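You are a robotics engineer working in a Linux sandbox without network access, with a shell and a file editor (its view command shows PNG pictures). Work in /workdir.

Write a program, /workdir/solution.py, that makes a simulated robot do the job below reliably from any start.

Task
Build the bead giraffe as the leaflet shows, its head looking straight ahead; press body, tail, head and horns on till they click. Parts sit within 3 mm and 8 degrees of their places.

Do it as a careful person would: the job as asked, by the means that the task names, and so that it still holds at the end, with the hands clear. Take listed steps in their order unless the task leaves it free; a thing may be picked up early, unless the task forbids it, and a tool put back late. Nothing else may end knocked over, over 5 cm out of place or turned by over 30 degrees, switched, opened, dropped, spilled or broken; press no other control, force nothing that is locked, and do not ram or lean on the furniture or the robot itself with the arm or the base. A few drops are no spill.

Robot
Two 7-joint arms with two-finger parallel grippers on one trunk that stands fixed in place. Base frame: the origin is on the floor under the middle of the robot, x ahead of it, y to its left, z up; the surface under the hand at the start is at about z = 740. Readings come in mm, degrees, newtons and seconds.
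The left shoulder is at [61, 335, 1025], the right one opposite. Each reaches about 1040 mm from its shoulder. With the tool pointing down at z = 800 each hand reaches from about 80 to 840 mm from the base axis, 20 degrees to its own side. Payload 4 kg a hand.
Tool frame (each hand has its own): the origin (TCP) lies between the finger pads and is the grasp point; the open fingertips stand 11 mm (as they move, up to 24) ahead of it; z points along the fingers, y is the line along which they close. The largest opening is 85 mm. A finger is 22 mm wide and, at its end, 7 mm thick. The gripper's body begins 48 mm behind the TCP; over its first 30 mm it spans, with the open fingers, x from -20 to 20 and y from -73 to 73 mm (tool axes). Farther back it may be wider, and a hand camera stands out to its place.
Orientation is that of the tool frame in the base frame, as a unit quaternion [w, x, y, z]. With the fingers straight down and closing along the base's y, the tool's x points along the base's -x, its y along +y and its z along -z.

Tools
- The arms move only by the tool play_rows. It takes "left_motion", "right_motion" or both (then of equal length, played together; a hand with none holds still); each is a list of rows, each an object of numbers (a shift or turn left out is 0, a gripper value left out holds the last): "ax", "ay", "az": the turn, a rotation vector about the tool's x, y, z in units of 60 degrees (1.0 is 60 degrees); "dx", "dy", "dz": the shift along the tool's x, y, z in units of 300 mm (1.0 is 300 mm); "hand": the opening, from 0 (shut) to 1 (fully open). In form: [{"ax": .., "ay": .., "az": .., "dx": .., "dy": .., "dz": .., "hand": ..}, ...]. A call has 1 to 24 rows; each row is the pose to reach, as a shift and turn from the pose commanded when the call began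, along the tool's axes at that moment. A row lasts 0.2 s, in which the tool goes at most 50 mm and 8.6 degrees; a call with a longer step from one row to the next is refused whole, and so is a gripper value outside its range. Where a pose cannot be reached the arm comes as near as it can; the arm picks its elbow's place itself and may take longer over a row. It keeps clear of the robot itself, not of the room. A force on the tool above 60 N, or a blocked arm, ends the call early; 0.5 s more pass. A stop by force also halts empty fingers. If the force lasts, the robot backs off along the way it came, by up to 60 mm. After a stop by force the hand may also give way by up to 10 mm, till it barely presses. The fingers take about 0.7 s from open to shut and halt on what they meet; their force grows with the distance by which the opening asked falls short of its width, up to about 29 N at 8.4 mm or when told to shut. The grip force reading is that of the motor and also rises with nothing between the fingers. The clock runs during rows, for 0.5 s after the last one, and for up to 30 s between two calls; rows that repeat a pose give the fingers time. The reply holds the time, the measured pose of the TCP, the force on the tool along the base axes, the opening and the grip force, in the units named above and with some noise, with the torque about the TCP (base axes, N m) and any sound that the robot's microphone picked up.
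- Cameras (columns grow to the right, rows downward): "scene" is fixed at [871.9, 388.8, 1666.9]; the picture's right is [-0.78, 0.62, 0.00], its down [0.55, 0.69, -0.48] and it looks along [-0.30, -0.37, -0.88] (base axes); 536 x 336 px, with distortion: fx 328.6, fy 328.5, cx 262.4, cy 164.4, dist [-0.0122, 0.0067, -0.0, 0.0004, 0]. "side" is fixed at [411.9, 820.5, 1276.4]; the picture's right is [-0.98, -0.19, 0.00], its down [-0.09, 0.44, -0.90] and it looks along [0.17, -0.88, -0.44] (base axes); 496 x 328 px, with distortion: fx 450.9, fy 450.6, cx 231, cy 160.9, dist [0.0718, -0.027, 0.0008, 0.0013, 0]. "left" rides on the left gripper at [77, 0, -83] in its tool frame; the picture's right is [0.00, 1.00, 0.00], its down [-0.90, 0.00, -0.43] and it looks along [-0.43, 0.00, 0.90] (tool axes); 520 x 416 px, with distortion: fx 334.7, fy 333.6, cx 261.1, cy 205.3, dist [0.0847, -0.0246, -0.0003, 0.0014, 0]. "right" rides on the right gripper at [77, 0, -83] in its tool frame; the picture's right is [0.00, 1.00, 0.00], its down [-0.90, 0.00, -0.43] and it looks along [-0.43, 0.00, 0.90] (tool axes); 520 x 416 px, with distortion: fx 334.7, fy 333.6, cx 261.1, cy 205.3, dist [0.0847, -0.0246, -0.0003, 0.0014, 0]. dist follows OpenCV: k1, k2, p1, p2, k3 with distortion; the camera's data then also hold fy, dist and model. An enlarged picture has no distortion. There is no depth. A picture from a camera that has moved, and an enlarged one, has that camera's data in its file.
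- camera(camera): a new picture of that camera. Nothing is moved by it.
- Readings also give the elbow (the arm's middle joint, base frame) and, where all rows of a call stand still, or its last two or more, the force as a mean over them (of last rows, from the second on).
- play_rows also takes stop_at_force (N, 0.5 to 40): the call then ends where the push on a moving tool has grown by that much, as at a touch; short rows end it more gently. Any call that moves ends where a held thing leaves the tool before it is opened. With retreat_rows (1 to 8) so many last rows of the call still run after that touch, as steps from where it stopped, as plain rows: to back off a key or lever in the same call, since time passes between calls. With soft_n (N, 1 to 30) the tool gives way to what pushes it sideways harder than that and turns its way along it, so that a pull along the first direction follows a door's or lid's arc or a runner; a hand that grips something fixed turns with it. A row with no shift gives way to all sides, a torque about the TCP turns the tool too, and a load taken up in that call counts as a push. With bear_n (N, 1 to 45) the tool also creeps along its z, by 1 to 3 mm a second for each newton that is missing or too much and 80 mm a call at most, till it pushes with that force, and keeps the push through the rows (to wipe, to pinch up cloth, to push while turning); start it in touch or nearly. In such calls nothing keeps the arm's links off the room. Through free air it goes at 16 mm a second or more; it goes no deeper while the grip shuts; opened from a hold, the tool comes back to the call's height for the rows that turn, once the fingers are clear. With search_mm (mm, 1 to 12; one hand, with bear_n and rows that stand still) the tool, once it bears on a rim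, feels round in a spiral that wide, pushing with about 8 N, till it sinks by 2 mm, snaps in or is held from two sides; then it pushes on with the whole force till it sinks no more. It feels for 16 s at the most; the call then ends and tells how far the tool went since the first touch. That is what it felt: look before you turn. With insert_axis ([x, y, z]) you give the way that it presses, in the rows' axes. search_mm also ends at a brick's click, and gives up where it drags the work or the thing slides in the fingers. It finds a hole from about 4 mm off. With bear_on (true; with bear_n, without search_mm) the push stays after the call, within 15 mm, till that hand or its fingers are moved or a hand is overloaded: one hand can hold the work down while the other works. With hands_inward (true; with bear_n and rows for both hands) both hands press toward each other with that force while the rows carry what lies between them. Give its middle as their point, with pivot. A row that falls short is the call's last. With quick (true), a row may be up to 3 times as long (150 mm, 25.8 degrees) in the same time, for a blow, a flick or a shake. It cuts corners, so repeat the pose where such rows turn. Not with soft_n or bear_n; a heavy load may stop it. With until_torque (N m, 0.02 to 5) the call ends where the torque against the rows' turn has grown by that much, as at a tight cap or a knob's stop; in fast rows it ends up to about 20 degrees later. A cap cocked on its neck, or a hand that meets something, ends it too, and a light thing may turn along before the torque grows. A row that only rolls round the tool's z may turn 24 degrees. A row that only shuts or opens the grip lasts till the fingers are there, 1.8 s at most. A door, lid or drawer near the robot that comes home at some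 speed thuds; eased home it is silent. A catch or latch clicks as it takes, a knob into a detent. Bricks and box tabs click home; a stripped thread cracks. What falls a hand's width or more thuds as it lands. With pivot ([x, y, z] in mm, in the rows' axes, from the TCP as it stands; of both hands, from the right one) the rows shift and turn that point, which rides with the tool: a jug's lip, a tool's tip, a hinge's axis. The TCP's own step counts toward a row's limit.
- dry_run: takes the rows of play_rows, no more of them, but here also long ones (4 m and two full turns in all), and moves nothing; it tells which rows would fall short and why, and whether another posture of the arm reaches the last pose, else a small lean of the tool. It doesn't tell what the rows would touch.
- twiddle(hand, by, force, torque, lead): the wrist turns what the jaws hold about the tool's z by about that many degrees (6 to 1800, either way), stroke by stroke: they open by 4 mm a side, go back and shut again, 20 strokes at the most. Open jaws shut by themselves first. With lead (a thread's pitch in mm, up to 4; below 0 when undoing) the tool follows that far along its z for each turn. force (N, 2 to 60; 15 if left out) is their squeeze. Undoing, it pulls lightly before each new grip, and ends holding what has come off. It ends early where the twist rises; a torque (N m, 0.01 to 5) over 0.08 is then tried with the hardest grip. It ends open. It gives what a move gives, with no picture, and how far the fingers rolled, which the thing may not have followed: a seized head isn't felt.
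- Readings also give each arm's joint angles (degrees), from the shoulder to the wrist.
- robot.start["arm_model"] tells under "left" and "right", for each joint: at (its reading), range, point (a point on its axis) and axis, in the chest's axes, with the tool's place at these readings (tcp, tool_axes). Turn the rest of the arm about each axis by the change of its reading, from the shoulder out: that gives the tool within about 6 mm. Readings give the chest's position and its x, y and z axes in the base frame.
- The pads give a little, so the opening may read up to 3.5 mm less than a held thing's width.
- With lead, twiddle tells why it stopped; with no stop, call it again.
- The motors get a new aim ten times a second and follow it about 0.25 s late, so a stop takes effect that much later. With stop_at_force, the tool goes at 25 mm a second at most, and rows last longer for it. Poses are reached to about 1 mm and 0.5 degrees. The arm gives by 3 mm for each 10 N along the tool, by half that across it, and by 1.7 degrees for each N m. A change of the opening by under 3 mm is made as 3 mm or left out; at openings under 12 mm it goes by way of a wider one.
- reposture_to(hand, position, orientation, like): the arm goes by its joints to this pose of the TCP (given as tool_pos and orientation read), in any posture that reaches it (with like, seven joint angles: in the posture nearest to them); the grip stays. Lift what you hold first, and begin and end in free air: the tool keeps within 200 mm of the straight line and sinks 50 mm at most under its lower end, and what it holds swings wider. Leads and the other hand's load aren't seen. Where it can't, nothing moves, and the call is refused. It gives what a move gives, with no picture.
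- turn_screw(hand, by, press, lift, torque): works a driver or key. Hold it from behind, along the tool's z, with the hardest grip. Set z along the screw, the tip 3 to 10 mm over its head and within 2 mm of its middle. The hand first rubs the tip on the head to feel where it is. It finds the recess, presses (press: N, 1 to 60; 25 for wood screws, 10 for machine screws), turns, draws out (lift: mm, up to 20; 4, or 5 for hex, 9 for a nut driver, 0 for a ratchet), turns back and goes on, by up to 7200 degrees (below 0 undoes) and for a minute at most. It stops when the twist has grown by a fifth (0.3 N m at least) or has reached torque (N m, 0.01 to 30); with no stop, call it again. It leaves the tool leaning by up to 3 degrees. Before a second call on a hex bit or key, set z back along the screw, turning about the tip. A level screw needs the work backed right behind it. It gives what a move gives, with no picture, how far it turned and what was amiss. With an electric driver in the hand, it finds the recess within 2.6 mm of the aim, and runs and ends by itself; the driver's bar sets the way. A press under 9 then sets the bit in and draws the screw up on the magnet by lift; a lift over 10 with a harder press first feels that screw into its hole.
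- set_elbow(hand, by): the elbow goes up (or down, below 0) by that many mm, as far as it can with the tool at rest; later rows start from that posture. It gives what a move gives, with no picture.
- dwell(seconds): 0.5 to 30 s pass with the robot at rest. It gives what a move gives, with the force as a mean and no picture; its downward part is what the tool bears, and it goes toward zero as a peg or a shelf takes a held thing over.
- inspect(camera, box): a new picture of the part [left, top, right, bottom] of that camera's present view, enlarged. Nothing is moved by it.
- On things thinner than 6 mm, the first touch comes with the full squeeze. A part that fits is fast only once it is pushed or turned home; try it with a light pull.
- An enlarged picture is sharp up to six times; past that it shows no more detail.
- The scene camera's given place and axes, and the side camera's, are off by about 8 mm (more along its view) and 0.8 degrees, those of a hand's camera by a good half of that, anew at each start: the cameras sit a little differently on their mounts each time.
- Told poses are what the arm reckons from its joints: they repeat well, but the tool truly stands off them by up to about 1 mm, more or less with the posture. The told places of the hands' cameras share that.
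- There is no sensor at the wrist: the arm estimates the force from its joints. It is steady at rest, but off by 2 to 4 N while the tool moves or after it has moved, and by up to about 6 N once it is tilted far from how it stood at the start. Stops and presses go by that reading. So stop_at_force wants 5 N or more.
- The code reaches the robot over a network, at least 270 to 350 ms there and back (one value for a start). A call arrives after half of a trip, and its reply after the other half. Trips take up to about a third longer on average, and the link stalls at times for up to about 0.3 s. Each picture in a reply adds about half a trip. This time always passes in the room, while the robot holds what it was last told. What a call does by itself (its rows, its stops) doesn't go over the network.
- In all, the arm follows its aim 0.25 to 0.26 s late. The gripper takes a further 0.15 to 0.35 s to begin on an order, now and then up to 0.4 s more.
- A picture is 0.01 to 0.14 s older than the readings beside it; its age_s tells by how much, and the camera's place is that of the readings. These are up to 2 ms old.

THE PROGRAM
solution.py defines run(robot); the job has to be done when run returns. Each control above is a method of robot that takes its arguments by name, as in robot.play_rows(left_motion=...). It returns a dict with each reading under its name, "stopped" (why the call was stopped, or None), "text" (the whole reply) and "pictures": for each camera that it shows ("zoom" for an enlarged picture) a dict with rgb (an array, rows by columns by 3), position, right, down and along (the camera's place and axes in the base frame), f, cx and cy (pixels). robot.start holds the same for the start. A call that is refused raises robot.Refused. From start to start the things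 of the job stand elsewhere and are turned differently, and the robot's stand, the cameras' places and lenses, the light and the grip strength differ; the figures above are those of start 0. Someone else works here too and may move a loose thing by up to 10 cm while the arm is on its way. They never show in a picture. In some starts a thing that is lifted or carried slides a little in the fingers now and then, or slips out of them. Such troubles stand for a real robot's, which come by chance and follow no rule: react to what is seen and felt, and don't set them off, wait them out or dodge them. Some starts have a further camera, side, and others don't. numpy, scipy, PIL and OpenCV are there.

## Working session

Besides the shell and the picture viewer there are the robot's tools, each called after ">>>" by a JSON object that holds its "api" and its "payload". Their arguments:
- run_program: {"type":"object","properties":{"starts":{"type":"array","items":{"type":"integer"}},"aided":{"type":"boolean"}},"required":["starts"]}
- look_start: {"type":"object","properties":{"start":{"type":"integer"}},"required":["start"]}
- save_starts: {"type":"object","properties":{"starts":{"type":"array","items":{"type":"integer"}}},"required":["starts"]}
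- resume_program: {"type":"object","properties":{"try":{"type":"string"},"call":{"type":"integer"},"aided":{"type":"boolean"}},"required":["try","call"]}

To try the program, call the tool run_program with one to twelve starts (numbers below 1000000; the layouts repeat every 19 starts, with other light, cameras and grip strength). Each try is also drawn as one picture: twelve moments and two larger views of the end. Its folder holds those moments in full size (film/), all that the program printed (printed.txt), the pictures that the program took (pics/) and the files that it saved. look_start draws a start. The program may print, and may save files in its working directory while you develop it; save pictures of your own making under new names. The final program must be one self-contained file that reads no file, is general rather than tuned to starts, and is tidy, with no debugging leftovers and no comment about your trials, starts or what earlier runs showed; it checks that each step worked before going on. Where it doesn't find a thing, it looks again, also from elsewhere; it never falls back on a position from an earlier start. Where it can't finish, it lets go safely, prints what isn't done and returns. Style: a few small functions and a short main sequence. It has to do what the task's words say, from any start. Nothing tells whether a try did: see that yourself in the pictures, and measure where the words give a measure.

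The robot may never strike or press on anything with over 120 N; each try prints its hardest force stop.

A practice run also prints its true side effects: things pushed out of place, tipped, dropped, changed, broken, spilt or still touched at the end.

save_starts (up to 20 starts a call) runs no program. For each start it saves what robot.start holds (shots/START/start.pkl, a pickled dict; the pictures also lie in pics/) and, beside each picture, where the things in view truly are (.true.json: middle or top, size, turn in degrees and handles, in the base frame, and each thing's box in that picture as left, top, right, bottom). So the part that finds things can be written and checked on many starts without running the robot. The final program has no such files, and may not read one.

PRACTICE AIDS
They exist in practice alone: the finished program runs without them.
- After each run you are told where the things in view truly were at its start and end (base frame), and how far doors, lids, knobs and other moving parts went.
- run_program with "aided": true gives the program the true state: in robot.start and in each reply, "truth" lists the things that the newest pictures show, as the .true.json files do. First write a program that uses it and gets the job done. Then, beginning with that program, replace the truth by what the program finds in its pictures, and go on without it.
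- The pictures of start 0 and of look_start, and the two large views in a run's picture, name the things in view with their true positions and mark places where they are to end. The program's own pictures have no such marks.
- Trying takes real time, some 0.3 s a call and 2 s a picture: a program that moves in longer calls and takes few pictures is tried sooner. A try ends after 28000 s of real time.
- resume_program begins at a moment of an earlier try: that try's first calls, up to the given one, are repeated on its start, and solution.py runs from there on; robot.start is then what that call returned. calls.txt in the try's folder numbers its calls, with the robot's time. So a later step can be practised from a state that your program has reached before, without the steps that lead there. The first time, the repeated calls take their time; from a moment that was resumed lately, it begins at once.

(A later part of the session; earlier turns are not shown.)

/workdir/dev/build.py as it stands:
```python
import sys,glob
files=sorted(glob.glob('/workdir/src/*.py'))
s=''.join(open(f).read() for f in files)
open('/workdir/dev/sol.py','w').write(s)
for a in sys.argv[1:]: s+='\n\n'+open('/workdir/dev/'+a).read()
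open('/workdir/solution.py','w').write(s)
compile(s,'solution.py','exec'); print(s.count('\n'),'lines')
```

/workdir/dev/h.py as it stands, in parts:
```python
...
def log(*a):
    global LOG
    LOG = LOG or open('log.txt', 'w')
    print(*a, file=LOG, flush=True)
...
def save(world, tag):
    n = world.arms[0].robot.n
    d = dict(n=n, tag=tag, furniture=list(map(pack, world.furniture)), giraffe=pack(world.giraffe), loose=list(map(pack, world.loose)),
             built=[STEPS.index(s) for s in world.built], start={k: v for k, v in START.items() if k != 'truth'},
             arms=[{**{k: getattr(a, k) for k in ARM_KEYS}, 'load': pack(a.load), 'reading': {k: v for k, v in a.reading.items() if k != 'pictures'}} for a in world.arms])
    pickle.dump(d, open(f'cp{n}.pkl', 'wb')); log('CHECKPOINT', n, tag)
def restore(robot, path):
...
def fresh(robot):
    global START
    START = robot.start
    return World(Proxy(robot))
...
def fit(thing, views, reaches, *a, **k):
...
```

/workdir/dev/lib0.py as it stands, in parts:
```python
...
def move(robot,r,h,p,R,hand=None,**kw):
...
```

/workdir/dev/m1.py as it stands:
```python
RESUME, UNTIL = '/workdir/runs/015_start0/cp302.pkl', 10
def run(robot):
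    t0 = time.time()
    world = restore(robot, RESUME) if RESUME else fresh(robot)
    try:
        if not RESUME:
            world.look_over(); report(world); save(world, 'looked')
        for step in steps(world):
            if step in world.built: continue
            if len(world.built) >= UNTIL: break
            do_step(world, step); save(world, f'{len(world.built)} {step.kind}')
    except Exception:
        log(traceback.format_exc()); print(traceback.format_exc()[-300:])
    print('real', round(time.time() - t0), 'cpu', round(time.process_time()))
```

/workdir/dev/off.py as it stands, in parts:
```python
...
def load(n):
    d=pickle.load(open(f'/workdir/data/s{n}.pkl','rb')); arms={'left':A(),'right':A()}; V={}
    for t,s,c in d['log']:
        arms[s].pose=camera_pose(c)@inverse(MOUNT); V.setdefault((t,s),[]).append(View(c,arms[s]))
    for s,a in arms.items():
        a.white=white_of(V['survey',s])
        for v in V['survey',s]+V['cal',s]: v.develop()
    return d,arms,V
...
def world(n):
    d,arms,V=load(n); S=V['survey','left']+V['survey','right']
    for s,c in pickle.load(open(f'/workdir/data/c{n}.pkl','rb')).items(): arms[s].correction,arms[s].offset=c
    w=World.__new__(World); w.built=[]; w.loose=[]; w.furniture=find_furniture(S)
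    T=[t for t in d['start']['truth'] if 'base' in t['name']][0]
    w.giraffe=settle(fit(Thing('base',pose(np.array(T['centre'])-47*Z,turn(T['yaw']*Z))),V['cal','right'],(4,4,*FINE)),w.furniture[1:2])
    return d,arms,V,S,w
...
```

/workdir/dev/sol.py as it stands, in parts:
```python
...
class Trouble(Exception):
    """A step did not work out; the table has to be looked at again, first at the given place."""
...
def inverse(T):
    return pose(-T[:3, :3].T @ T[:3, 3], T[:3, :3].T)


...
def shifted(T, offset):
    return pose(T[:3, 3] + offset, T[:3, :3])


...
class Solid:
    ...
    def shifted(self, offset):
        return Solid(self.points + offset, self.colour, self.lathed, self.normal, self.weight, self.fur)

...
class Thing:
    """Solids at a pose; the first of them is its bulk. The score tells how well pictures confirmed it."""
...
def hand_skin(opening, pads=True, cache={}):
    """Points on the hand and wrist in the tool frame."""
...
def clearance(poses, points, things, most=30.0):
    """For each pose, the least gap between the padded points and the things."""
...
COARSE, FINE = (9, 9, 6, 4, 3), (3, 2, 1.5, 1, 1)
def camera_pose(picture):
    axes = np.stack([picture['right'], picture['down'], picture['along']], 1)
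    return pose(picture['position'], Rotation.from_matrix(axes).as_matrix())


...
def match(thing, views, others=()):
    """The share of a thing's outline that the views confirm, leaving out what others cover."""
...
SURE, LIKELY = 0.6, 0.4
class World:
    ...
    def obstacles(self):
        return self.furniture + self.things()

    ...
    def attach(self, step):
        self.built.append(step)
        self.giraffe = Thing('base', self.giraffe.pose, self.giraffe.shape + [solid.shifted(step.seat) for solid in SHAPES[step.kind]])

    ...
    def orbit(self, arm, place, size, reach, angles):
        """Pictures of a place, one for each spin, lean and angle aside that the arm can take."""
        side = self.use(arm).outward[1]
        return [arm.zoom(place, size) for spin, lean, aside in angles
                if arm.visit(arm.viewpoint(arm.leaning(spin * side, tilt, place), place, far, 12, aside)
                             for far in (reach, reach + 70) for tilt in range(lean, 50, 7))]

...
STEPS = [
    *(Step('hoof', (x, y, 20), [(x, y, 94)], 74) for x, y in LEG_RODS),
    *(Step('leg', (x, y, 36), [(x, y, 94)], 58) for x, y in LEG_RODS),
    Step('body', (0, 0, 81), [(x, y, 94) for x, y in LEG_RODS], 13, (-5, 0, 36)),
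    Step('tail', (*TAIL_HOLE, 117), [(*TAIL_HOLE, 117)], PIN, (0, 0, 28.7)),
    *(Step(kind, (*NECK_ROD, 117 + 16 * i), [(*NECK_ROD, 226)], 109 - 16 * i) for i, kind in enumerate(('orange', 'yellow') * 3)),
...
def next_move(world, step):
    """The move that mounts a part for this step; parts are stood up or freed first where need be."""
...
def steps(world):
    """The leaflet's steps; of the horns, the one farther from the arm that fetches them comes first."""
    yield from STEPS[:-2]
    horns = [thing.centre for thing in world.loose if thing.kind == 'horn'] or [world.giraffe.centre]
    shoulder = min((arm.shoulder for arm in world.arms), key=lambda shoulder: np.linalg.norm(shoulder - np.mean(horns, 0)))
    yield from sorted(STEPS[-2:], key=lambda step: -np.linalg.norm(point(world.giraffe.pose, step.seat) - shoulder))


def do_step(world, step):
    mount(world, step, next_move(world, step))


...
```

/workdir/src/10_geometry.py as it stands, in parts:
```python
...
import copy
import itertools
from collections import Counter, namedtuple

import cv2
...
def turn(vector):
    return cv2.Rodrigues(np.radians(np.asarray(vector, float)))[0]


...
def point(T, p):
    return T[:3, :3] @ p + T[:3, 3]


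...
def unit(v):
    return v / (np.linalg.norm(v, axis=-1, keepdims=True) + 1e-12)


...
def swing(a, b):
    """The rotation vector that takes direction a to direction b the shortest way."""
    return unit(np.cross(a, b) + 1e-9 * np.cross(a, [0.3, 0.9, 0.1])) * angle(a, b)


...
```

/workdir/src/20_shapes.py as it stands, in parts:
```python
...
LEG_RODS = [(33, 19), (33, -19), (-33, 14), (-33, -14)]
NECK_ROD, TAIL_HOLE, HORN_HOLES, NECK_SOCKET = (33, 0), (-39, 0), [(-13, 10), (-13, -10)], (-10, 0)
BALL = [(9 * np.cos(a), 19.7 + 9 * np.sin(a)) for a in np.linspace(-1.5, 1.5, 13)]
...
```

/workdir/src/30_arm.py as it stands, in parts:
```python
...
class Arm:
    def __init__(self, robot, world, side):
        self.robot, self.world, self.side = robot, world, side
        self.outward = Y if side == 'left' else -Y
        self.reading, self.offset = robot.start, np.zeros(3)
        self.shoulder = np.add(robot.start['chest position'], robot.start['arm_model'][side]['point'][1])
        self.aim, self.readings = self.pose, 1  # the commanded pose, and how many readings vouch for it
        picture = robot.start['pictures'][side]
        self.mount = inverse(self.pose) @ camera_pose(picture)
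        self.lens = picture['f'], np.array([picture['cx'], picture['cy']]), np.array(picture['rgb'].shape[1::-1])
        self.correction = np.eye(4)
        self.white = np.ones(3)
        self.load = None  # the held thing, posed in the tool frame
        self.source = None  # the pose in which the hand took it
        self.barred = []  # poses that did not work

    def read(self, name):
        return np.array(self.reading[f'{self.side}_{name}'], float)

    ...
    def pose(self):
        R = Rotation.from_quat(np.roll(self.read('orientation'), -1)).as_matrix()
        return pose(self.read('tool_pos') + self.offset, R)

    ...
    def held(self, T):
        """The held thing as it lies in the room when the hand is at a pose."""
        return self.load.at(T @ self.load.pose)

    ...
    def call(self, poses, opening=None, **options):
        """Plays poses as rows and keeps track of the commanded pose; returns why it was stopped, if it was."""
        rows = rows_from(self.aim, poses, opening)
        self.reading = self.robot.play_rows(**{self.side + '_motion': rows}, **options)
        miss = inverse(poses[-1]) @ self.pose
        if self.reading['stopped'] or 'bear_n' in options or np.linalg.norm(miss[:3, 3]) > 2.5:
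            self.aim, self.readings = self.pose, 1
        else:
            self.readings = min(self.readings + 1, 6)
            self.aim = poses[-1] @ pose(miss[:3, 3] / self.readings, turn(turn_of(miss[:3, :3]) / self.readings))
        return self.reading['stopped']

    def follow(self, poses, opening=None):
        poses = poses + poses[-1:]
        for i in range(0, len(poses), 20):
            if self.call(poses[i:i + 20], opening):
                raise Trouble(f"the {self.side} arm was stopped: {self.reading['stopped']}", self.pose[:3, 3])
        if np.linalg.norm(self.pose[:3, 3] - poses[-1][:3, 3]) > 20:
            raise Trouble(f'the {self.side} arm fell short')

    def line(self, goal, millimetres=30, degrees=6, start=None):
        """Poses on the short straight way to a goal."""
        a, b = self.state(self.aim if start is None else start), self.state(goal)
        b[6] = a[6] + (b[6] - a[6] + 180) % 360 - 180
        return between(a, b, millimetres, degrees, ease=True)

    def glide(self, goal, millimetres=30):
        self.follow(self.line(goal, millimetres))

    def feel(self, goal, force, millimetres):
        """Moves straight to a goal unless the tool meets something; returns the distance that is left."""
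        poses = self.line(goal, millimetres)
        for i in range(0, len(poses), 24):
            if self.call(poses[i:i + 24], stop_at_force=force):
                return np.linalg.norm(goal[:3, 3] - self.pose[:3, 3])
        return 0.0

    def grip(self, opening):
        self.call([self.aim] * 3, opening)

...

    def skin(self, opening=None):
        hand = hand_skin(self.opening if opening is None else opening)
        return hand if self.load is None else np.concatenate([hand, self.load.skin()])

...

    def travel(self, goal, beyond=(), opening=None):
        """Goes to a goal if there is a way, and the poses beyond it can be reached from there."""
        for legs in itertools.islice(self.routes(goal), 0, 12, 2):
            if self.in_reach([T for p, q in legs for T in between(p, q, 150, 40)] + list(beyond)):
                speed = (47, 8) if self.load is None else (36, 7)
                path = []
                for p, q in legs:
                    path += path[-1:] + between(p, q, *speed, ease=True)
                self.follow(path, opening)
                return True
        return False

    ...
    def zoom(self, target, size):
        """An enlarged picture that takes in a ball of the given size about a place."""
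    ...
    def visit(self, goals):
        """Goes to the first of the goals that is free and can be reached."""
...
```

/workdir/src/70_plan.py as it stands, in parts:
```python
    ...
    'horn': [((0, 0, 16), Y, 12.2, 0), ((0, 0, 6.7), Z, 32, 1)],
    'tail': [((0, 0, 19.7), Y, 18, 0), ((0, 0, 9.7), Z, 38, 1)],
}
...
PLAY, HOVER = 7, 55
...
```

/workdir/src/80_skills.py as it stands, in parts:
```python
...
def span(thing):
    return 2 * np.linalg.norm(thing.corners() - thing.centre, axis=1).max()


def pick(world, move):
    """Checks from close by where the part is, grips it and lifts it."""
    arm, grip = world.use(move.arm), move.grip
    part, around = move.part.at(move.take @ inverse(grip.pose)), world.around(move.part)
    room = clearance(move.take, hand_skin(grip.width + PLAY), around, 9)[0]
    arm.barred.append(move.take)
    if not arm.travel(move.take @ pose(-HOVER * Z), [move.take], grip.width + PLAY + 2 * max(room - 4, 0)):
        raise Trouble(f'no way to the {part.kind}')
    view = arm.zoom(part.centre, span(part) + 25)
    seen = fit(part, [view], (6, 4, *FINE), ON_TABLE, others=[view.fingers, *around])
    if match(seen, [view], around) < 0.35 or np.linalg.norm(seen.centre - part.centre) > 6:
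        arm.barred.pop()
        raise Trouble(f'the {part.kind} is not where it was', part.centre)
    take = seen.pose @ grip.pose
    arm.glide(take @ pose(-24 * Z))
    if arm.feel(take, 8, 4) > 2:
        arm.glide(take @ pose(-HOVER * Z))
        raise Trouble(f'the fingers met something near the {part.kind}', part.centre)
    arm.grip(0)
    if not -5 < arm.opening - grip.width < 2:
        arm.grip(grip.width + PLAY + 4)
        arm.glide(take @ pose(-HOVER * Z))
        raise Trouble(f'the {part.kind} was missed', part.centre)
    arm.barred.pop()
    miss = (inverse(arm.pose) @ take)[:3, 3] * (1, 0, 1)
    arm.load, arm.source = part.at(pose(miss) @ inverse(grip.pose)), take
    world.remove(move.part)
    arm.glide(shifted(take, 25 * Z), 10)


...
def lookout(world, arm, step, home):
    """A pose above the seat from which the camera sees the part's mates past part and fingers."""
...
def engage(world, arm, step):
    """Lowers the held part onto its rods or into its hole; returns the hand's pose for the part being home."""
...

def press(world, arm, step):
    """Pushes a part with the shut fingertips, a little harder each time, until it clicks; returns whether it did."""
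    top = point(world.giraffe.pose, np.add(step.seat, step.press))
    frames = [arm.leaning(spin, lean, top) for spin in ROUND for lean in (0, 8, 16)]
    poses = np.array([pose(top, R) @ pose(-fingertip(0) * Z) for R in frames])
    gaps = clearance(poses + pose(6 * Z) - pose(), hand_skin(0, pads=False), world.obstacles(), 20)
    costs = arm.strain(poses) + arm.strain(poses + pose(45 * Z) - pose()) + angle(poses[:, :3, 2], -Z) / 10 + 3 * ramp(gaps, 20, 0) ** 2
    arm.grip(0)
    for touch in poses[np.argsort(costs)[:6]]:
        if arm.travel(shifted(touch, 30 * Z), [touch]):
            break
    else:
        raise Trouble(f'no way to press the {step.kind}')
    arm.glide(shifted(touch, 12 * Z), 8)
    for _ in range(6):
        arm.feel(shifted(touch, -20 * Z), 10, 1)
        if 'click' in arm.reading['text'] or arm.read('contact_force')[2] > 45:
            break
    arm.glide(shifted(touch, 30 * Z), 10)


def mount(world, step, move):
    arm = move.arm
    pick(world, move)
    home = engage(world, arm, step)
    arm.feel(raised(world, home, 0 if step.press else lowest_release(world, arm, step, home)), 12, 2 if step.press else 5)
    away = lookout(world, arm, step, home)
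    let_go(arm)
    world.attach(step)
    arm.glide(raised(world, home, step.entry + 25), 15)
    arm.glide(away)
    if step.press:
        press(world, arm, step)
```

```bash
cd /workdir/runs/016_start0; cut -c1-250 log.txt | head -90; ls ov
```

```text
  plan_shift cpu3 l c1.9 w6 tip[33.  -6.1 46.9] lean40/50 b13 body[726.7 -31.9 773. ] y-165.4 t90.0 s0.75
304 t561 shift>pick>travel l 20 [593.4  11.7 875.1] F [-0.6  2.8 -0.1] o 23.6 
305 t566 shift>pick>travel l 20 [670.3  36.8 830.1] F [2.7 1.8 2.1] o 23.6 
306 t568 shift>pick>travel l 3 [674.8  37.6 827.5] F [2.1 2.9 2.3] o 23.6 
307 inspect shift>pick>zoom
  fit pick body[726.5 -32.  773. ] y-165.6 t90.0 s0.75 moved [-0.2 -0.2 -0. ] [-0.  -0.  -0.1] match 0.55
308 t570 shift>pick>glide l 6 [679.7  18.  803.5] F [1.5 3.6 2.9] o 23.6 
309 t573 shift>pick>feel l 9 [683.4   2.6 785.5] F [-0.4  3.5  1.2] o 23.6 
310 t575 shift>pick>grip l 3 [683.7   3.  785.4] F [1.6 4.2 1.9] o 6.0 
311 t577 shift>pick>glide l 7 [684.    3.3 810.6] F [1.1 2.1 0.1] o 6.0 
313 t582 shift>set_down>travel l 20 [645.2  49.3 874.9] F [1.9 4.1 1.8] o 6.0 
314 t587 shift>set_down>travel l 20 [592.8 113.2 874.5] F [1.9 3.  2.3] o 6.0 
315 t589 shift>set_down>travel l 6 [593.2 113.1 834.4] F [2.2 3.6 1.2] o 6.0 
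316 t591 shift>set_down>glide l 6 [592.7 112.7 820. ] F [1.1 2.3 1.4] o 6.0 
317 t595 shift>set_down>feel l 12 [593.4 112.9 808.5] F [1.9 3.7 4.3] o 6.0 
318 t596 set_down>let_go>grip l 3 [593.2 112.8 807.7] F [0.8 4.2 2.4] o 16.0 
319 t599 shift>set_down>glide l 8 [592.7 154.9 842.8] F [2.2 1.9 0.4] o 16.0 
  plan_mount cpu0 l c0.1 w54 tip[-12.3   0.   12.5] lean20/20 b55 body[560.4  99.8 764. ] y-0.2 t0.0 s0.75
321 t604 mount>pick>travel l 20 [544.9 117.3 923.9] F [0.3 1.2 1.5] o 70.8 
322 t608 mount>pick>travel l 14 [522.3 101.1 828.6] F [-0.6  0.6  1.5] o 70.8 
323 inspect mount>pick>zoom
  fit pick body[559.5 100.4 764. ] y-0.4 t0.0 s0.75 moved [-0.9  0.6 -0. ] [ 0.   0.  -0.2] match 0.73
324 t610 mount>pick>glide l 6 [532.1 101.1 799.7] F [0.6 1.  0.5] o 70.8 
325 t613 mount>pick>feel l 9 [539.4 101.4 776.9] F [-0.1  0.5  1.1] o 70.8 
326 t616 mount>pick>grip l 3 [539.8 101.4 777.2] F [-2.  -0.1  1.2] o 54.0 
327 t618 mount>pick>glide l 7 [540.4 101.3 802.6] F [ 0.3  0.5 -2.4] o 54.0 
329 t623 mount>engage>travel l 20 [538.6  48.6 932.3] F [-0.3  0.9  0.3] o 54.0 
330 t628 mount>engage>travel l 20 [535.  -44.3 933.2] F [-1.2  3.2  1.9] o 54.0 
331 t633 mount>engage>travel l 20 [ 532.6 -105.2  892.8] F [1.7 2.1 1. ] o 54.0 
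332 t634 mount>engage>travel l 1 [ 532.8 -105.2  893.3] F [1.6 2.  1. ] o 54.0 
333 t635 mount>engage>glide l 2 [ 532.7 -105.2  893.2] F [1.6 1.9 1. ] o 54.0 
334 inspect engage>sight>zoom
  fit sight body[ 532.7 -125.9  879.5] y-90.1 t0.0 s0.75 moved [-0.1 -0.5 -0.6] [ 0.1 -0.   0. ] match 0.76
335 inspect engage>sight>zoom
  fit sight base[533.8 -44.8 755.9] y-90.2 t0.0 s0.00 moved [ 0.5  0.6 -0. ] [-0.  -0.  -0.1] match 0.60
336 inspect engage>sight>zoom
  fit sight base[533.8 -44.5 755.9] y-90.1 t0.0 s0.00 moved [-0.1  0.3 -0. ] [0. 0. 0.] match 0.58
337 t640 mount>engage>glide l 10 [533.8 -24.1 891.7] F [0.9 2.  1.1] o 54.0 
338 t642 mount>engage>glide l 7 [533.3 -24.1 875.2] F [ 0.9  1.4 -0.7] o 54.0 
339 t646 mount>engage>feel l 13 [533.8 -24.1 865.6] F [0.7 1.4 1.7] o 54.0 
340 t648 do_step>mount>feel l 7 [533.9 -23.5 860.1] F [-0.4  1.2  4.7] o 54.0 
341 t650 mount>let_go>grip l 3 [534.2 -23.5 858.1] F [0.4 0.4 2.1] o 64.8 
342 t652 do_step>mount>glide l 7 [534.  -24.1 896.5] F [0.8 2.9 2.2] o 64.8 
343 t654 do_step>mount>glide l 7 [ 532.8 -103.6  893.4] F [0.9 2.8 2.9] o 64.8 
344 t657 mount>press>grip l 3 [ 533.  -103.   893.6] F [0.9 2.5 1.7] o 5.6 
346 t663 mount>press>travel l 20 [533.  -80.1 996.1] F [0.  1.7 0.8] o 5.6 
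347 t667 mount>press>travel l 20 [533.7 -39.3 996.9] F [-1.9  1.4  0.1] o 5.6 
348 t670 mount>press>travel l 8 [533.  -38.9 916.6] F [0.7 2.2 0.2] o 5.6 
349 t672 mount>press>glide l 7 [533.7 -39.  898.4] F [-1.1 -0.7  0.8] o 5.6 
350 t677 mount>press>feel l 24 [535.5 -38.2 886.4] F [0.6 2.5 4.3] o 5.6 stopped in row 21 (left hand): the force on the tool changed by as much as was asked; the commanded pose now lies on the row's line, as far along as the tool got
351 t680 mount>press>feel l 23 [534.  -39.1 886.1] F [1.6 1.2 1.6] o 5.6 stopped in row 10 (left hand): the force on the tool changed by as much as was asked; the commanded pose now lies on the row's line, as far along as the tool got
352 t683 mount>press>feel l 23 [534.7 -40.6 885.1] F [-0.5  2.9  0.5] o 5.6 stopped in row 11 (left hand): the force on the tool changed by as much as was asked; the commanded pose now lies on the row's line, as far along as the tool got
353 t686 mount>press>feel l 22 [535.2 -39.8 883.2] F [-0.4  2.3  3.8] o 5.6 stopped in row 11 (left hand): the force on the tool changed by as much as was asked; the commanded pose now lies on the row's line, as far along as the tool got
354 t689 mount>press>feel l 20 [534.3 -39.4 882.7] F [-1.4  4.  -0.6] o 5.6 stopped in row 9 (left hand): the force on the tool changed by as much as was asked; the commanded pose now lies on the row's line, as far along as the tool got
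355 t692 mount>press>feel l 19 [534.8 -39.  881.5] F [-0.6  4.2  0.7] o 5.6 stopped in row 10 (left hand): the force on the tool changed by as much as was asked; the commanded pose now lies on the row's line, as far along as the tool got
356 t694 mount>press>glide l 8 [532.9 -39.8 916.8] F [-1.5  2.  -0.7] o 5.6 
CHECKPOINT 356 9 body
  plan_mount cpu0 r c1.1 w18 tip[-4.2  0.  18.2] lean10/70 b29 tail[ 679.9 -371.6  749. ] y17.9 t79.8 s0.77
358 t699 use>park>travel l 17 [ 329.3  470.4 1061.8] F [-1.8  0.2 -1.3] o 5.6 
360 t704 mount>pick>travel r 18 [ 691.7 -375.7  821.5] F [-1.4  0.6  1.3] o 34.8 
361 inspect mount>pick>zoom
  fit pick tail[ 679.2 -371.1  749. ] y-161.6 t79.8 s0.77 moved [-0.7  0.5  0. ] [ 0.  -0.   0.5] match 0.80
362 t706 mount>pick>glide r 6 [ 686.2 -373.9  790.8] F [-0.3  0.   2.8] o 34.8 
363 t709 mount>pick>feel r 9 [ 681.8 -372.3  767.6] F [-1.7 -0.3  0.8] o 34.8 
364 t711 mount>pick>grip r 3 [ 681.8 -372.3  767.7] F [-0.9 -0.7  0.9] o 20.4 
365 t713 mount>pick>grip r 3 [ 681.8 -372.2  767.8] F [-1.  -0.5  0.8] o 28.8 
366 t715 mount>pick>glide r 6 [ 691.6 -376.1  822.2] F [-1.6 -1.  -1.4] o 28.8 
Traceback (most recent call last):
  File "solution.py", line 1553, in run
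    do_step(world, step); save(world, f'{len(world.built)} {step.kind}')
    ~~~~~~~^^^^^^^^^^^^^
  File "solution.py", line 1432, in do_step
    mount(world, step, next_move(world, step))
    ~~~~~^^^^^^^^^^^^^^^^^^^^^^^^^^^^^^^^^^^^^
  File "solution.py", line 1374, in mount
    pick(world, move)
    ~~~~^^^^^^^^^^^^^
  File "solution.py", line 1252, in pick
    raise Trouble(f'the {part.kind} was missed', part.centre)
<run_path>.Trouble: the tail was missed

0307.jpg
0323.jpg
0334.jpg
0335.jpg
0336.jpg
0361.jpg
```

```bash
cd /workdir; python3 - <<'EOF'
import re
s=open('src/30_arm.py').read()
s=s.replace('''    def travel(self, goal, beyond=(), opening=None):''','''    def spread(self, opening):
        """Sets the empty fingers, after rising as far as they need to move freely."""
        points = np.concatenate([hand_skin(width) for width in np.linspace(self.opening, opening, 8)])
        poses = [shifted(self.aim, height * Z) for height in range(0, 200, 20)]
        free = np.argmax(np.minimum(clearance(poses, points, self.world.obstacles()), 6))
        if free and not self.travel(poses[free]):
            raise Trouble(f'the {self.side} hand found no room for its fingers')
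        self.grip(opening)

    def travel(self, goal, beyond=()):''')
s=s.replace("self.follow(path, opening)","self.follow(path)")
s=s.replace("def follow(self, poses, opening=None):","def follow(self, poses):").replace("if self.call(poses[i:i + 20], opening):","if self.call(poses[i:i + 20]):")
s=s.replace('''    def skin(self, opening=None):
        hand = hand_skin(self.opening if opening is None else opening)
''','''    def skin(self):
        hand = hand_skin(self.opening)
''')
s=s.replace('''        miss = inverse(poses[-1]) @ self.pose
''','''        self.clicked |= 'click' in self.reading['text']
        miss = inverse(poses[-1]) @ self.pose
''')
s=s.replace('''        self.barred = []''','''        self.clicked = False
        self.barred = []''')
open('src/30_arm.py','w').write(s)
s=open('src/80_skills.py').read()
s=s.replace('''    arm.barred.append(move.take)
    if not arm.travel(move.take @ pose(-HOVER * Z), [move.take], grip.width + PLAY + 2 * max(room - 4, 0)):''','''    arm.spread(grip.width + PLAY + 2 * max(room - 4, 0))
    arm.barred.append(move.take)
    if not arm.travel(move.take @ pose(-HOVER * Z), [move.take]):''')
s=s.replace("-5 < arm.opening - grip.width < 2:","-5 < arm.opening - grip.width < 3:")
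s=s.replace('''    arm.grip(0)
    for touch in''','''    arm.spread(0)
    for touch in''')
s=s.replace('''    for _ in range(6):
        arm.feel(shifted(touch, -20 * Z), 10, 1)
        if 'click' in arm.reading['text'] or arm.read('contact_force')[2] > 45:
            break
''','''    arm.feel(shifted(touch, -4 * Z), 6, 1)
    start = arm.pose
    log('touch', start[:3, 3] - touch[:3, 3])
    for depth in (3, 6, 9, 12, 15):
        T = shifted(start, -depth * Z)
        stopped = arm.call(arm.line(T, 1.5) + [T] * 2)
        if not stopped: arm.aim = T
        if arm.clicked or stopped:
            break
''')
s=s.replace('''    away = lookout(world, arm, step, home)
''','').replace('''    arm.glide(away)
''','')
s=s.replace('''    home = engage(world, arm, step)
''','''    home = engage(world, arm, step)
    arm.clicked = False
''')
open('src/80_skills.py','w').write(s)
s=open('src/70_plan.py').read()
s=s.replace("'tail': [((0, 0, 19.7), Y, 18, 0)","'tail': [((0, 0, 19.7), Y, 20, 0)")
open('src/70_plan.py','w').write(s)
EOF
python3 dev/build.py h.py m1.py
```

```text
1572 lines
```

>>> {"api": "resume_program", "payload": {"try": "015_start0", "call": 302, "aided": true}}

```text
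start 0: the program ran to its end; ended at 776 s after 93 calls; force stops 0; side effects: none; picture: runs/017_start0/film.png
truly, at the start (base frame, mm): giraffe base middle [535.0, -45.0, 793.0], turned -90.0 degrees; hoof bead middle [395.0, 123.0, 748.0], turned 171.0 degrees; leg bead middle [627.0, 2.0, 768.0], turned 114.0 degrees; hoof bead middle [495.0, -144.0, 754.0], turned -121.0 degrees; leg bead middle [641.0, 53.0, 768.0], turned -108.0 degrees; hoof bead middle [292.0, 116.0, 748.0], turned 31.0 degrees; leg bead middle [609.0, 158.0, 768.0], turned 62.0 degrees; hoof bead middle [561.0, 106.0, 754.0], turned 99.0 degrees; leg bead middle [646.0, 171.0, 768.0], turned 0.0 degrees; neck bead middle [379.0, -2.0, 748.0], turned 77.0 degrees; neck bead middle [384.0, -176.0, 748.0], turned 68.0 degrees; neck bead middle [450.0, 21.0, 751.0], turned -37.0 degrees; neck bead middle [446.0, -127.0, 748.0], turned 168.0 degrees; neck bead middle [598.0, -168.0, 754.0], turned 118.0 degrees; neck bead middle [691.0, -263.0, 754.0], turned 69.0 degrees; giraffe body middle [713.0, 21.0, 773.0], turned -166.0 degrees
truly, at the end (base frame, mm): giraffe base middle [536.0, -45.0, 793.0], turned -90.0 degrees; hoof bead middle [549.0, -12.0, 774.0], turned 149.0 degrees; leg bead middle [554.0, -78.0, 804.0], turned 138.0 degrees; hoof bead middle [554.0, -78.0, 774.0], turned 99.0 degrees; leg bead middle [517.0, -78.0, 804.0], turned 81.0 degrees; hoof bead middle [522.0, -12.0, 774.0], turned -1.0 degrees; leg bead middle [549.0, -12.0, 804.0], turned -114.0 degrees; hoof bead middle [516.0, -78.0, 774.0], turned -100.0 degrees; leg bead middle [521.0, -12.0, 804.0], turned -91.0 degrees; neck bead middle [379.0, -2.0, 748.0], turned 77.0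 degrees; neck bead middle [384.0, -176.0, 748.0], turned 68.0 degrees; neck bead middle [450.0, 21.0, 751.0], turned -37.0 degrees; neck bead middle [446.0, -127.0, 748.0], turned 168.0 degrees; neck bead middle [598.0, -168.0, 754.0], turned 118.0 degrees; neck bead middle [691.0, -263.0, 754.0], turned 69.0 degrees; giraffe body middle [536.0, -45.0, 900.0], turned -90.0 degrees
real 226 cpu 7
```

```bash
cd /workdir/runs/017_start0; sed -n '/mount>let_go/,$p' log.txt | sed 's/the commanded pose now.*//' | cut -c1-250 | head -120; ls ov
```

```text
343 t654 mount>let_go>grip l 3 [534.1 -24.6 858. ] F [0.2 1.9 2.4] o 64.8 
344 t657 do_step>mount>glide l 7 [534.2 -24.6 896.1] F [ 0.   2.9 -0.7] o 64.8 
345 t659 press>spread>grip l 3 [534.2 -24.5 895.8] F [ 0.   2.9 -0.7] o 0.0 
347 t665 mount>press>travel l 20 [533.5 -30.3 956.7] F [0.8 2.8 2.2] o 0.0 
348 t670 mount>press>travel l 20 [533.9 -38.9 956.4] F [0.3 2.3 1.2] o 0.0 
349 t671 mount>press>travel l 3 [533.4 -39.2 916. ] F [-0.3  3.   1.1] o 0.0 
350 t673 mount>press>glide l 7 [533.3 -39.  898.4] F [-0.7  1.2  1.8] o 0.0 
351 t677 mount>press>feel l 19 [533.6 -38.9 889. ] F [-0.9  0.6  4.2] o 0.0 stopped in row 15 (left hand): the force on the tool changed by as much as was asked; 
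touch [0.1 0.1 2.3]
352 t680 do_step>mount>press l 8 [533.8 -39.  888.9] F [-1.5  1.4  8.4] o 0.0 
353 t682 do_step>mount>press l 8 [533.9 -39.1 888.7] F [-2.6  2.2 12.9] o 0.0 
354 t684 do_step>mount>press l 8 [533.6 -38.8 887.6] F [-3.5  2.3 15.1] o 0.0 heard: snap
355 t687 do_step>mount>press l 8 [533.8 -38.9 887.5] F [-4.7  3.1 19.6] o 0.0 
356 t689 do_step>mount>press l 8 [534.1 -39.1 887.5] F [-5.8  4.1 23.7] o 0.0 
357 t692 mount>press>glide l 9 [533.  -39.3 916.9] F [-0.2  2.6  1.2] o 0.0 
CHECKPOINT 357 9 body
  plan_mount cpu0 r c1.1 w20 tip[-4.2  0.  18.2] lean10/70 b29 tail[ 679.9 -371.6  749. ] y17.9 t79.8 s0.77
359 t697 use>park>travel l 17 [ 331.3  471.5 1058.1] F [ 0.4  2.2 -0.3] o 0.0 
360 t699 pick>spread>grip r 3 [ 330.6 -470.8 1060.5] F [-0.9 -1.   0.2] o 36.8 
362 t704 mount>pick>travel r 18 [ 691.8 -376.2  821.3] F [-2.  -0.1  2.8] o 36.8 
363 inspect mount>pick>zoom
  fit pick tail[ 679.2 -371.2  749. ] y-162.2 t79.8 s0.77 moved [-0.8  0.4  0. ] [-0. -0. -0.] match 0.78
364 t706 mount>pick>glide r 6 [ 685.5 -374.2  791.2] F [-1.8 -1.   0.5] o 36.8 
365 t709 mount>pick>feel r 9 [ 682.3 -372.8  768.2] F [-0.8 -0.1  2.2] o 36.8 
366 t711 mount>pick>grip r 3 [ 682.3 -372.7  767.9] F [-0.5 -1.5  2. ] o 20.4 
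367 t713 mount>pick>glide r 7 [ 682.  -372.4  792.8] F [-1.1 -0.1 -1.4] o 20.4 
369 t718 mount>engage>travel r 20 [ 588.7 -195.1 1040.3] F [-0.6 -0.7  0.8] o 20.4 
370 t723 mount>engage>travel r 19 [517.6   3.3 919.8] F [-0.6 -1.4  3.8] o 20.4 
371 t724 mount>engage>glide r 2 [517.7   3.3 920. ] F [-0.7 -1.4  3.7] o 20.4 
372 inspect engage>sight>zoom
  fit sight tail[532.7  -4.9 913.7] y150.0 t0.1 s0.77 moved [-0.6  0.3  0.1] [-0.1 -0.1 -0. ] match 0.58
373 inspect engage>sight>zoom
  fit sight base[535.5 -46.1 755.9] y-90.1 t0.0 s0.00 moved [ 1.8 -1.5  0. ] [ 0.  -0.   0.1] match 0.80
374 inspect engage>sight>zoom
  fit sight base[535.3 -45.8 755.9] y-90.1 t0.0 s0.00 moved [-0.1  0.2  0. ] [-0. -0.  0.] match 0.90
375 t728 mount>engage>glide r 2 [520.3   1.2 917.9] F [-1.2 -0.2  3.1] o 20.4 
376 t730 mount>engage>glide r 6 [520.2   1.3 901.9] F [ 0.1 -1.   2.3] o 20.4 
377 t733 mount>engage>feel r 13 [520.1   1.6 899.1] F [-0.3 -1.   3.4] o 20.4 stopped in row 9 (right hand): the force on the tool changed by as much as was asked; 
378 t735 mount>engage>glide r 6 [520.9   0.7 918.3] F [ 0.3 -1.3 -0.5] o 20.4 
379 t736 mount>engage>glide r 2 [520.1   1.4 918.2] F [ 0.6 -0.7 -0.4] o 20.4 
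380 t738 mount>engage>glide r 6 [519.1   2.1 902.4] F [ 0.3 -1.1  3. ] o 20.4 
381 t742 mount>engage>feel r 14 [519.2   1.7 891.7] F [-1.6 -0.4  3.4] o 20.4 
382 t743 do_step>mount>feel r 5 [519.2   1.9 891.1] F [-2.2  0.   6.9] o 20.4 
383 t745 mount>let_go>grip r 3 [519.7   1.8 889.1] F [ 0.2 -0.1  2.9] o 30.8 
384 t748 do_step>mount>glide r 7 [520.2   1.5 923.1] F [ 1.2 -1.2  0. ] o 30.8 
385 t750 press>spread>grip r 3 [520.2   1.6 922.9] F [ 1.2 -1.2  0. ] o 0.0 
387 t755 mount>press>travel r 19 [535.6  -7.7 944.5] F [-1.2 -0.8  0.5] o 0.0 
388 t757 mount>press>glide r 7 [535.8  -7.8 927.5] F [-0.5  0.2  3.3] o 0.0 
389 t761 mount>press>feel r 20 [536.5  -7.2 918.8] F [-1.8 -0.5  2.7] o 0.0 stopped in row 18 (right hand): the force on the tool changed by as much as was asked; 
touch [1.1 0.3 3.3]
390 t764 do_step>mount>press r 8 [536.3  -7.4 918.5] F [-1.1 -0.5  6.1] o 0.0 
391 t766 do_step>mount>press r 8 [536.5  -7.1 918.3] F [-2.  -1.6 10.3] o 0.0 
392 t769 do_step>mount>press r 8 [537.3  -6.2 917.7] F [-2.2 -3.  12.9] o 0.0 
393 t771 do_step>mount>press r 8 [537.8  -5.9 917.5] F [-1.9 -2.8 16.1] o 0.0 
394 t774 do_step>mount>press r 8 [536.7  -6.9 916.9] F [-4.2 -3.5 22.4] o 0.0 heard: snap
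395 t776 mount>press>glide r 9 [534.9  -7.5 944.9] F [-0.8 -1.1 -0.7] o 0.0 
CHECKPOINT 395 10 tail
0308.jpg
0325.jpg
0336.jpg
0337.jpg
0338.jpg
0363.jpg
0372.jpg
0373.jpg
0374.jpg
```

```bash
cd /workdir; python3 - <<'EOF'
s=open('src/30_arm.py').read()
s=s.replace("self.clicked |= 'click' in self.reading['text']","self.clicked |= bool(re.search('heard:.*(snap|click)', self.reading['text']))")
s=s.replace('''or 'bear_n' in options or np.linalg.norm(miss[:3, 3]) > 2.5:
            self.aim, self.readings = self.pose, 1''','''or np.linalg.norm(miss[:3, 3]) > 2.5:
            self.aim, self.readings = self.pose, 0''')
s=s.replace('''    def grip(self, opening):''','''    def push(self, direction, most):
        """From a touch, presses harder and harder until something clicks, and gives way to the sides."""
        idle, goal = self.read('contact_force'), self.aim
        for _ in range(14):
            force = self.read('contact_force') - idle
            along = force @ direction
            if self.clicked or -along > most:
                break
            goal = shifted(goal, 0.2 * (force - along * direction) + 3.5 * direction)
            if self.call([goal] * 3):
                break
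            self.aim = goal

    def grip(self, opening):''')
open('src/30_arm.py','w').write(s)
s=open('src/10_geometry.py').read()
s=s.replace("import itertools\n","import itertools\nimport re\n")
open('src/10_geometry.py','w').write(s)
s=open('src/80_skills.py').read()
a=s.index("    start = arm.pose\n"); b=s.index("    arm.glide(shifted(touch, 30 * Z), 10)")
s=s[:a]+"    log('touch', arm.pose[:3, 3] - touch[:3, 3])\n    arm.push(-Z, 48)\n    log('touch', arm.pose[:3, 3] - touch[:3, 3])\n"+s[b:]
s=s.replace('''def mount(world, step, move):''','''def in_place(world, arm, step, rest):
    """Whether the camera finds a step's part at its seat, from here or from one of the sides."""
    part = Thing(step.kind, rest.pose @ pose(step.seat))

    def score(view):
        return match(fit(part, [view], (4, *FINE), (1, 1, 0.5, 0.3, 0.3, 1), others=[view.fingers, rest]), [view], [rest])

    size = span(part) + 30
    return score(arm.zoom(part.centre, size)) > SURE or any(
        score(view) > LIKELY for spin in (20, 110, 200) for view in world.orbit(arm, part.centre, size, 220, [(spin, 28, 0)]))


def mount(world, step, move):''')
s=s.replace('''    world.attach(step)
''','''    rest = world.giraffe
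    world.attach(step)
''')
s=s.replace('''        press(world, arm, step)
''','''        press(world, arm, step)
    if not in_place(world, arm, step, rest):
        log('NOT IN PLACE')
''')
open('src/80_skills.py','w').write(s)
EOF
cat > dev/m2.py <<'EOF'
RESUME, UNTIL = '/workdir/runs/017_start0/cp395.pkl', 16
def run(robot):
    t0 = time.time()
    world = restore(robot, RESUME) if RESUME else fresh(robot)
    try:
        for step in steps(world):
            if step in world.built: continue
            if len(world.built) >= UNTIL: break
            do_step(world, step); save(world, f'{len(world.built)} {step.kind}')
        m = next_move(world, STEPS[16]); pick(world, m); arm = m.arm
        arm.glide(shifted(arm.aim, 60 * Z))
        cam = np.array([411.9, 820.5, 1276.4]); P = np.array([450, -120, 1050.])
        for spin in range(0, 360, 30):
            R = turn(swing(Z, -unit((cam - P) * (1, 1, 0)))) @ turn(spin * Z)
            T = pose(P, R) @ inverse(arm.load.pose)
            if arm.visit([T]):
                log('held', arm.held(arm.pose).pose)
                c = arm.robot.camera(camera='side')['pictures']['side']
                q = point(inverse(camera_pose(c)), P); u = q[:2] / q[2] * c['f'] + (c['cx'], c['cy'])
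                z = arm.robot.inspect(camera='side', box=[u[0] - 40, u[1] - 27, u[0] + 40, u[1] + 27])['pictures']['zoom']
                pickle.dump((z, arm.held(arm.pose).pose), open('head.pkl', 'wb')); break
    except Exception:
        log(traceback.format_exc()); print(traceback.format_exc()[-300:])
    print('real', round(time.time() - t0), 'cpu', round(time.process_time()))
EOF
python3 dev/build.py h.py m2.py
```

```text
1606 lines
```

>>> {"api": "resume_program", "payload": {"try": "017_start0", "call": 395, "aided": true}}

```text
start 0: the program ran to its end; ended at 1136 s after 176 calls; force stops 0; side effects: gi head is still touched; picture: runs/018_start0/film.png
truly, at the start (base frame, mm): giraffe base middle [535.0, -45.0, 793.0], turned -90.0 degrees; hoof bead middle [395.0, 123.0, 748.0], turned 171.0 degrees; leg bead middle [627.0, 2.0, 768.0], turned 114.0 degrees; hoof bead middle [495.0, -144.0, 754.0], turned -121.0 degrees; leg bead middle [641.0, 53.0, 768.0], turned -108.0 degrees; hoof bead middle [292.0, 116.0, 748.0], turned 31.0 degrees; leg bead middle [609.0, 158.0, 768.0], turned 62.0 degrees; hoof bead middle [561.0, 106.0, 754.0], turned 99.0 degrees; leg bead middle [646.0, 171.0, 768.0], turned 0.0 degrees; neck bead middle [379.0, -2.0, 748.0], turned 77.0 degrees; neck bead middle [384.0, -176.0, 748.0], turned 68.0 degrees; neck bead middle [450.0, 21.0, 751.0], turned -37.0 degrees; neck bead middle [446.0, -127.0, 748.0], turned 168.0 degrees; neck bead middle [598.0, -168.0, 754.0], turned 118.0 degrees; neck bead middle [691.0, -263.0, 754.0], turned 69.0 degrees; giraffe body middle [713.0, 21.0, 773.0], turned -166.0 degrees
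truly, at the end (base frame, mm): giraffe base middle [537.0, -46.0, 793.0], turned -89.0 degrees; hoof bead middle [550.0, -13.0, 774.0], turned 150.0 degrees; leg bead middle [556.0, -79.0, 804.0], turned 139.0 degrees; hoof bead middle [556.0, -79.0, 774.0], turned 100.0 degrees; leg bead middle [518.0, -79.0, 804.0], turned 82.0 degrees; hoof bead middle [522.0, -14.0, 774.0], turned 0.0 degrees; leg bead middle [550.0, -13.0, 804.0], turned -113.0 degrees; hoof bead middle [518.0, -80.0, 774.0], turned -99.0 degrees; leg bead middle [522.0, -14.0, 804.0], turned -90.0 degrees; neck bead middle [538.0, -79.0, 904.0], turned 173.0 degrees; neck bead middle [538.0, -79.0, 920.0], turned 61.0 degrees; neck bead middle [537.0, -80.0, 936.0], turned 83.0 degrees; neck bead middle [538.0, -79.0, 888.0], turned 74.0 degrees; neck bead middle [538.0, -79.0, 872.0], turned 50.0 degrees; neck bead middle [538.0, -79.0, 952.0], turned 76.0 degrees; giraffe body middle [537.0, -46.0, 900.0], turned -89.0 degrees
real 361 cpu 10
```

```bash
cd /workdir/runs/018_start0; grep -E 'plan_|stopped|CHECK|fit score|NOT|heard|Error|held' log.txt | sed 's/the commanded pose now.*//' | cut -c1-200 | head -70; ls pics | tail -4
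```

```text
  plan_mount cpu0 r c0.1 w24 tip[0.  0.  3.5] lean0/0 b35 orange[ 598. -168.  754.] y1.7 t0.0 s0.83
  fit score orange[537.2 -78.2 871. ] y-90.0 t0.0 s0.00 moved [ 0.7 -0.2  0.1] [ 0.  0. -0.] match 0.61
CHECKPOINT 419 11 orange
  plan_mount cpu0 r c0.1 w24 tip[0.  0.  3.5] lean0/0 b35 yellow[ 446.2 -127.6  748. ] y-2.4 t0.0 s0.90
  fit score yellow[536.6 -78.5 886.9] y-90.0 t0.0 s0.00 moved [-0.   0.4 -0. ] [ 0. -0.  0.] match 0.74
CHECKPOINT 441 12 yellow
  plan_mount cpu0 r c0.1 w24 tip[0.  0.  3.5] lean0/0 b35 orange[379.3  -1.9 748. ] y4.6 t0.0 s0.84
  fit score orange[537.3 -78.  902.9] y-89.9 t0.0 s0.00 moved [ 0.4 -0.4  0. ] [-0. -0.  0.] match 0.79
CHECKPOINT 465 13 orange
  plan_mount cpu0 r c0.1 w24 tip[0.  0.  3.5] lean0/0 b35 yellow[ 384.1 -176.5  748. ] y8.8 t0.0 s0.90
  fit score yellow[537.2 -78.3 918.9] y-89.6 t0.0 s0.00 moved [ 0.1 -0.1 -0. ] [ 0. -0.  0.] match 0.44
  fit score yellow[537.9 -78.6 919.1] y-89.6 t0.0 s0.00 moved [ 0.8 -0.4  0.2] [ 0.  0. -0.] match 0.88
CHECKPOINT 491 14 yellow
  plan_shift cpu1 l c0.5 w24 tip[-0.8  0.   3.6] lean12/10 b26 orange[450.4  20.6 751.9] y0.5 t22.2 s0.85
  plan_mount cpu0 r c0.1 w24 tip[0.  0.  3.5] lean0/0 b35 orange[420.1  20.4 748. ] y15.0 t0.0 s0.85
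528 t1055 mount>engage>feel r 13 [ 536.8  -79.  1000.2] F [-2.  -0.6  2.7] o 22.0 stopped in row 11 (right hand): the force on the tool changed by as much as was asked; 
  fit score orange[537.  -78.9 934.9] y-89.6 t0.0 s0.00 moved [-0.1 -0.8 -0. ] [ 0.  0. -0.] match 0.78
CHECKPOINT 536 15 orange
  plan_mount cpu0 r c0.1 w24 tip[0.  0.  3.5] lean0/0 b35 yellow[ 691.1 -262.9  754. ] y-4.6 t0.0 s0.86
  fit score yellow[537.3 -78.8 950.9] y-89.1 t0.0 s0.00 moved [ 0.1  0.  -0. ] [0. 0. 0.] match 0.71
CHECKPOINT 557 16 yellow
  plan_mount cpu0 r c0.0 w35 tip[-4.  0.  7.] lean0/0 b36 head[ 694.1 -148.7  760. ] y69.1 t0.0 s0.72
held [[   1.     0.     0.   450.2]
630_side.json
630_side.png
631_zoom.json
631_zoom.png
```

View /workdir/runs/018_start0/pics/631_zoom.png

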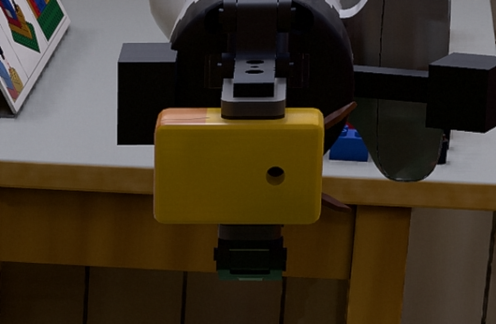

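```bash
cd /workdir; sed -i 's/\[(-13, 10), (-13, -10)\], (-10, 0)/[(-13, 10), (-13, -10)], (-13, 0)/' src/20_shapes.py
sed -i "1s#.*#RESUME, UNTIL = '/workdir/runs/018_start0/cp557.pkl', 19#" dev/m1.py; python3 dev/build.py h.py m1.py
```

```text
1596 lines
```

>>> {"api": "resume_program", "payload": {"try": "018_start0", "call": 557}}

```text
start 0: the program ran to its end; ended at 1221 s after 60 calls; force stops 0; side effects: gi head is still touched; picture: runs/019_start0/film.png
truly, at the start (base frame, mm): giraffe base middle [535.0, -45.0, 793.0], turned -90.0 degrees; hoof bead middle [395.0, 123.0, 748.0], turned 171.0 degrees; leg bead middle [627.0, 2.0, 768.0], turned 114.0 degrees; hoof bead middle [495.0, -144.0, 754.0], turned -121.0 degrees; leg bead middle [641.0, 53.0, 768.0], turned -108.0 degrees; hoof bead middle [292.0, 116.0, 748.0], turned 31.0 degrees; leg bead middle [609.0, 158.0, 768.0], turned 62.0 degrees; hoof bead middle [561.0, 106.0, 754.0], turned 99.0 degrees; leg bead middle [646.0, 171.0, 768.0], turned 0.0 degrees; neck bead middle [379.0, -2.0, 748.0], turned 77.0 degrees; neck bead middle [384.0, -176.0, 748.0], turned 68.0 degrees; neck bead middle [450.0, 21.0, 751.0], turned -37.0 degrees; neck bead middle [446.0, -127.0, 748.0], turned 168.0 degrees; neck bead middle [598.0, -168.0, 754.0], turned 118.0 degrees; neck bead middle [691.0, -263.0, 754.0], turned 69.0 degrees; giraffe body middle [713.0, 21.0, 773.0], turned -166.0 degrees
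truly, at the end (base frame, mm): giraffe base middle [537.0, -47.0, 793.0], turned -88.0 degrees; hoof bead middle [550.0, -14.0, 774.0], turned 151.0 degrees; leg bead middle [557.0, -80.0, 804.0], turned 140.0 degrees; hoof bead middle [557.0, -80.0, 774.0], turned 101.0 degrees; leg bead middle [519.0, -81.0, 804.0], turned 83.0 degrees; hoof bead middle [522.0, -15.0, 774.0], turned 1.0 degrees; leg bead middle [550.0, -14.0, 804.0], turned -112.0 degrees; hoof bead middle [519.0, -81.0, 774.0], turned -98.0 degrees; leg bead middle [522.0, -15.0, 804.0], turned -89.0 degrees; neck bead middle [538.0, -81.0, 904.0], turned 174.0 degrees; neck bead middle [538.0, -80.0, 920.0], turned 62.0 degrees; neck bead middle [538.0, -81.0, 936.0], turned 83.0 degrees; neck bead middle [538.0, -80.0, 888.0], turned 75.0 degrees; neck bead middle [538.0, -80.0, 872.0], turned 51.0 degrees; neck bead middle [538.0, -80.0, 952.0], turned 77.0 degrees; giraffe body middle [537.0, -47.0, 900.0], turned -88.0 degrees
ld, step))
    ~~~~~^^^^^^^^^^^^^^^^^^^^^^^^^^^^^^^^^^^^^
  File "solution.py", line 1413, in mount
    home = engage(world, arm, step)
  File "solution.py", line 1368, in engage
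    raise Trouble(f'the {step.kind} would not go on', world.giraffe.centre)
<run_path>.Trouble: the head would not go on

real 329 cpu 6
```

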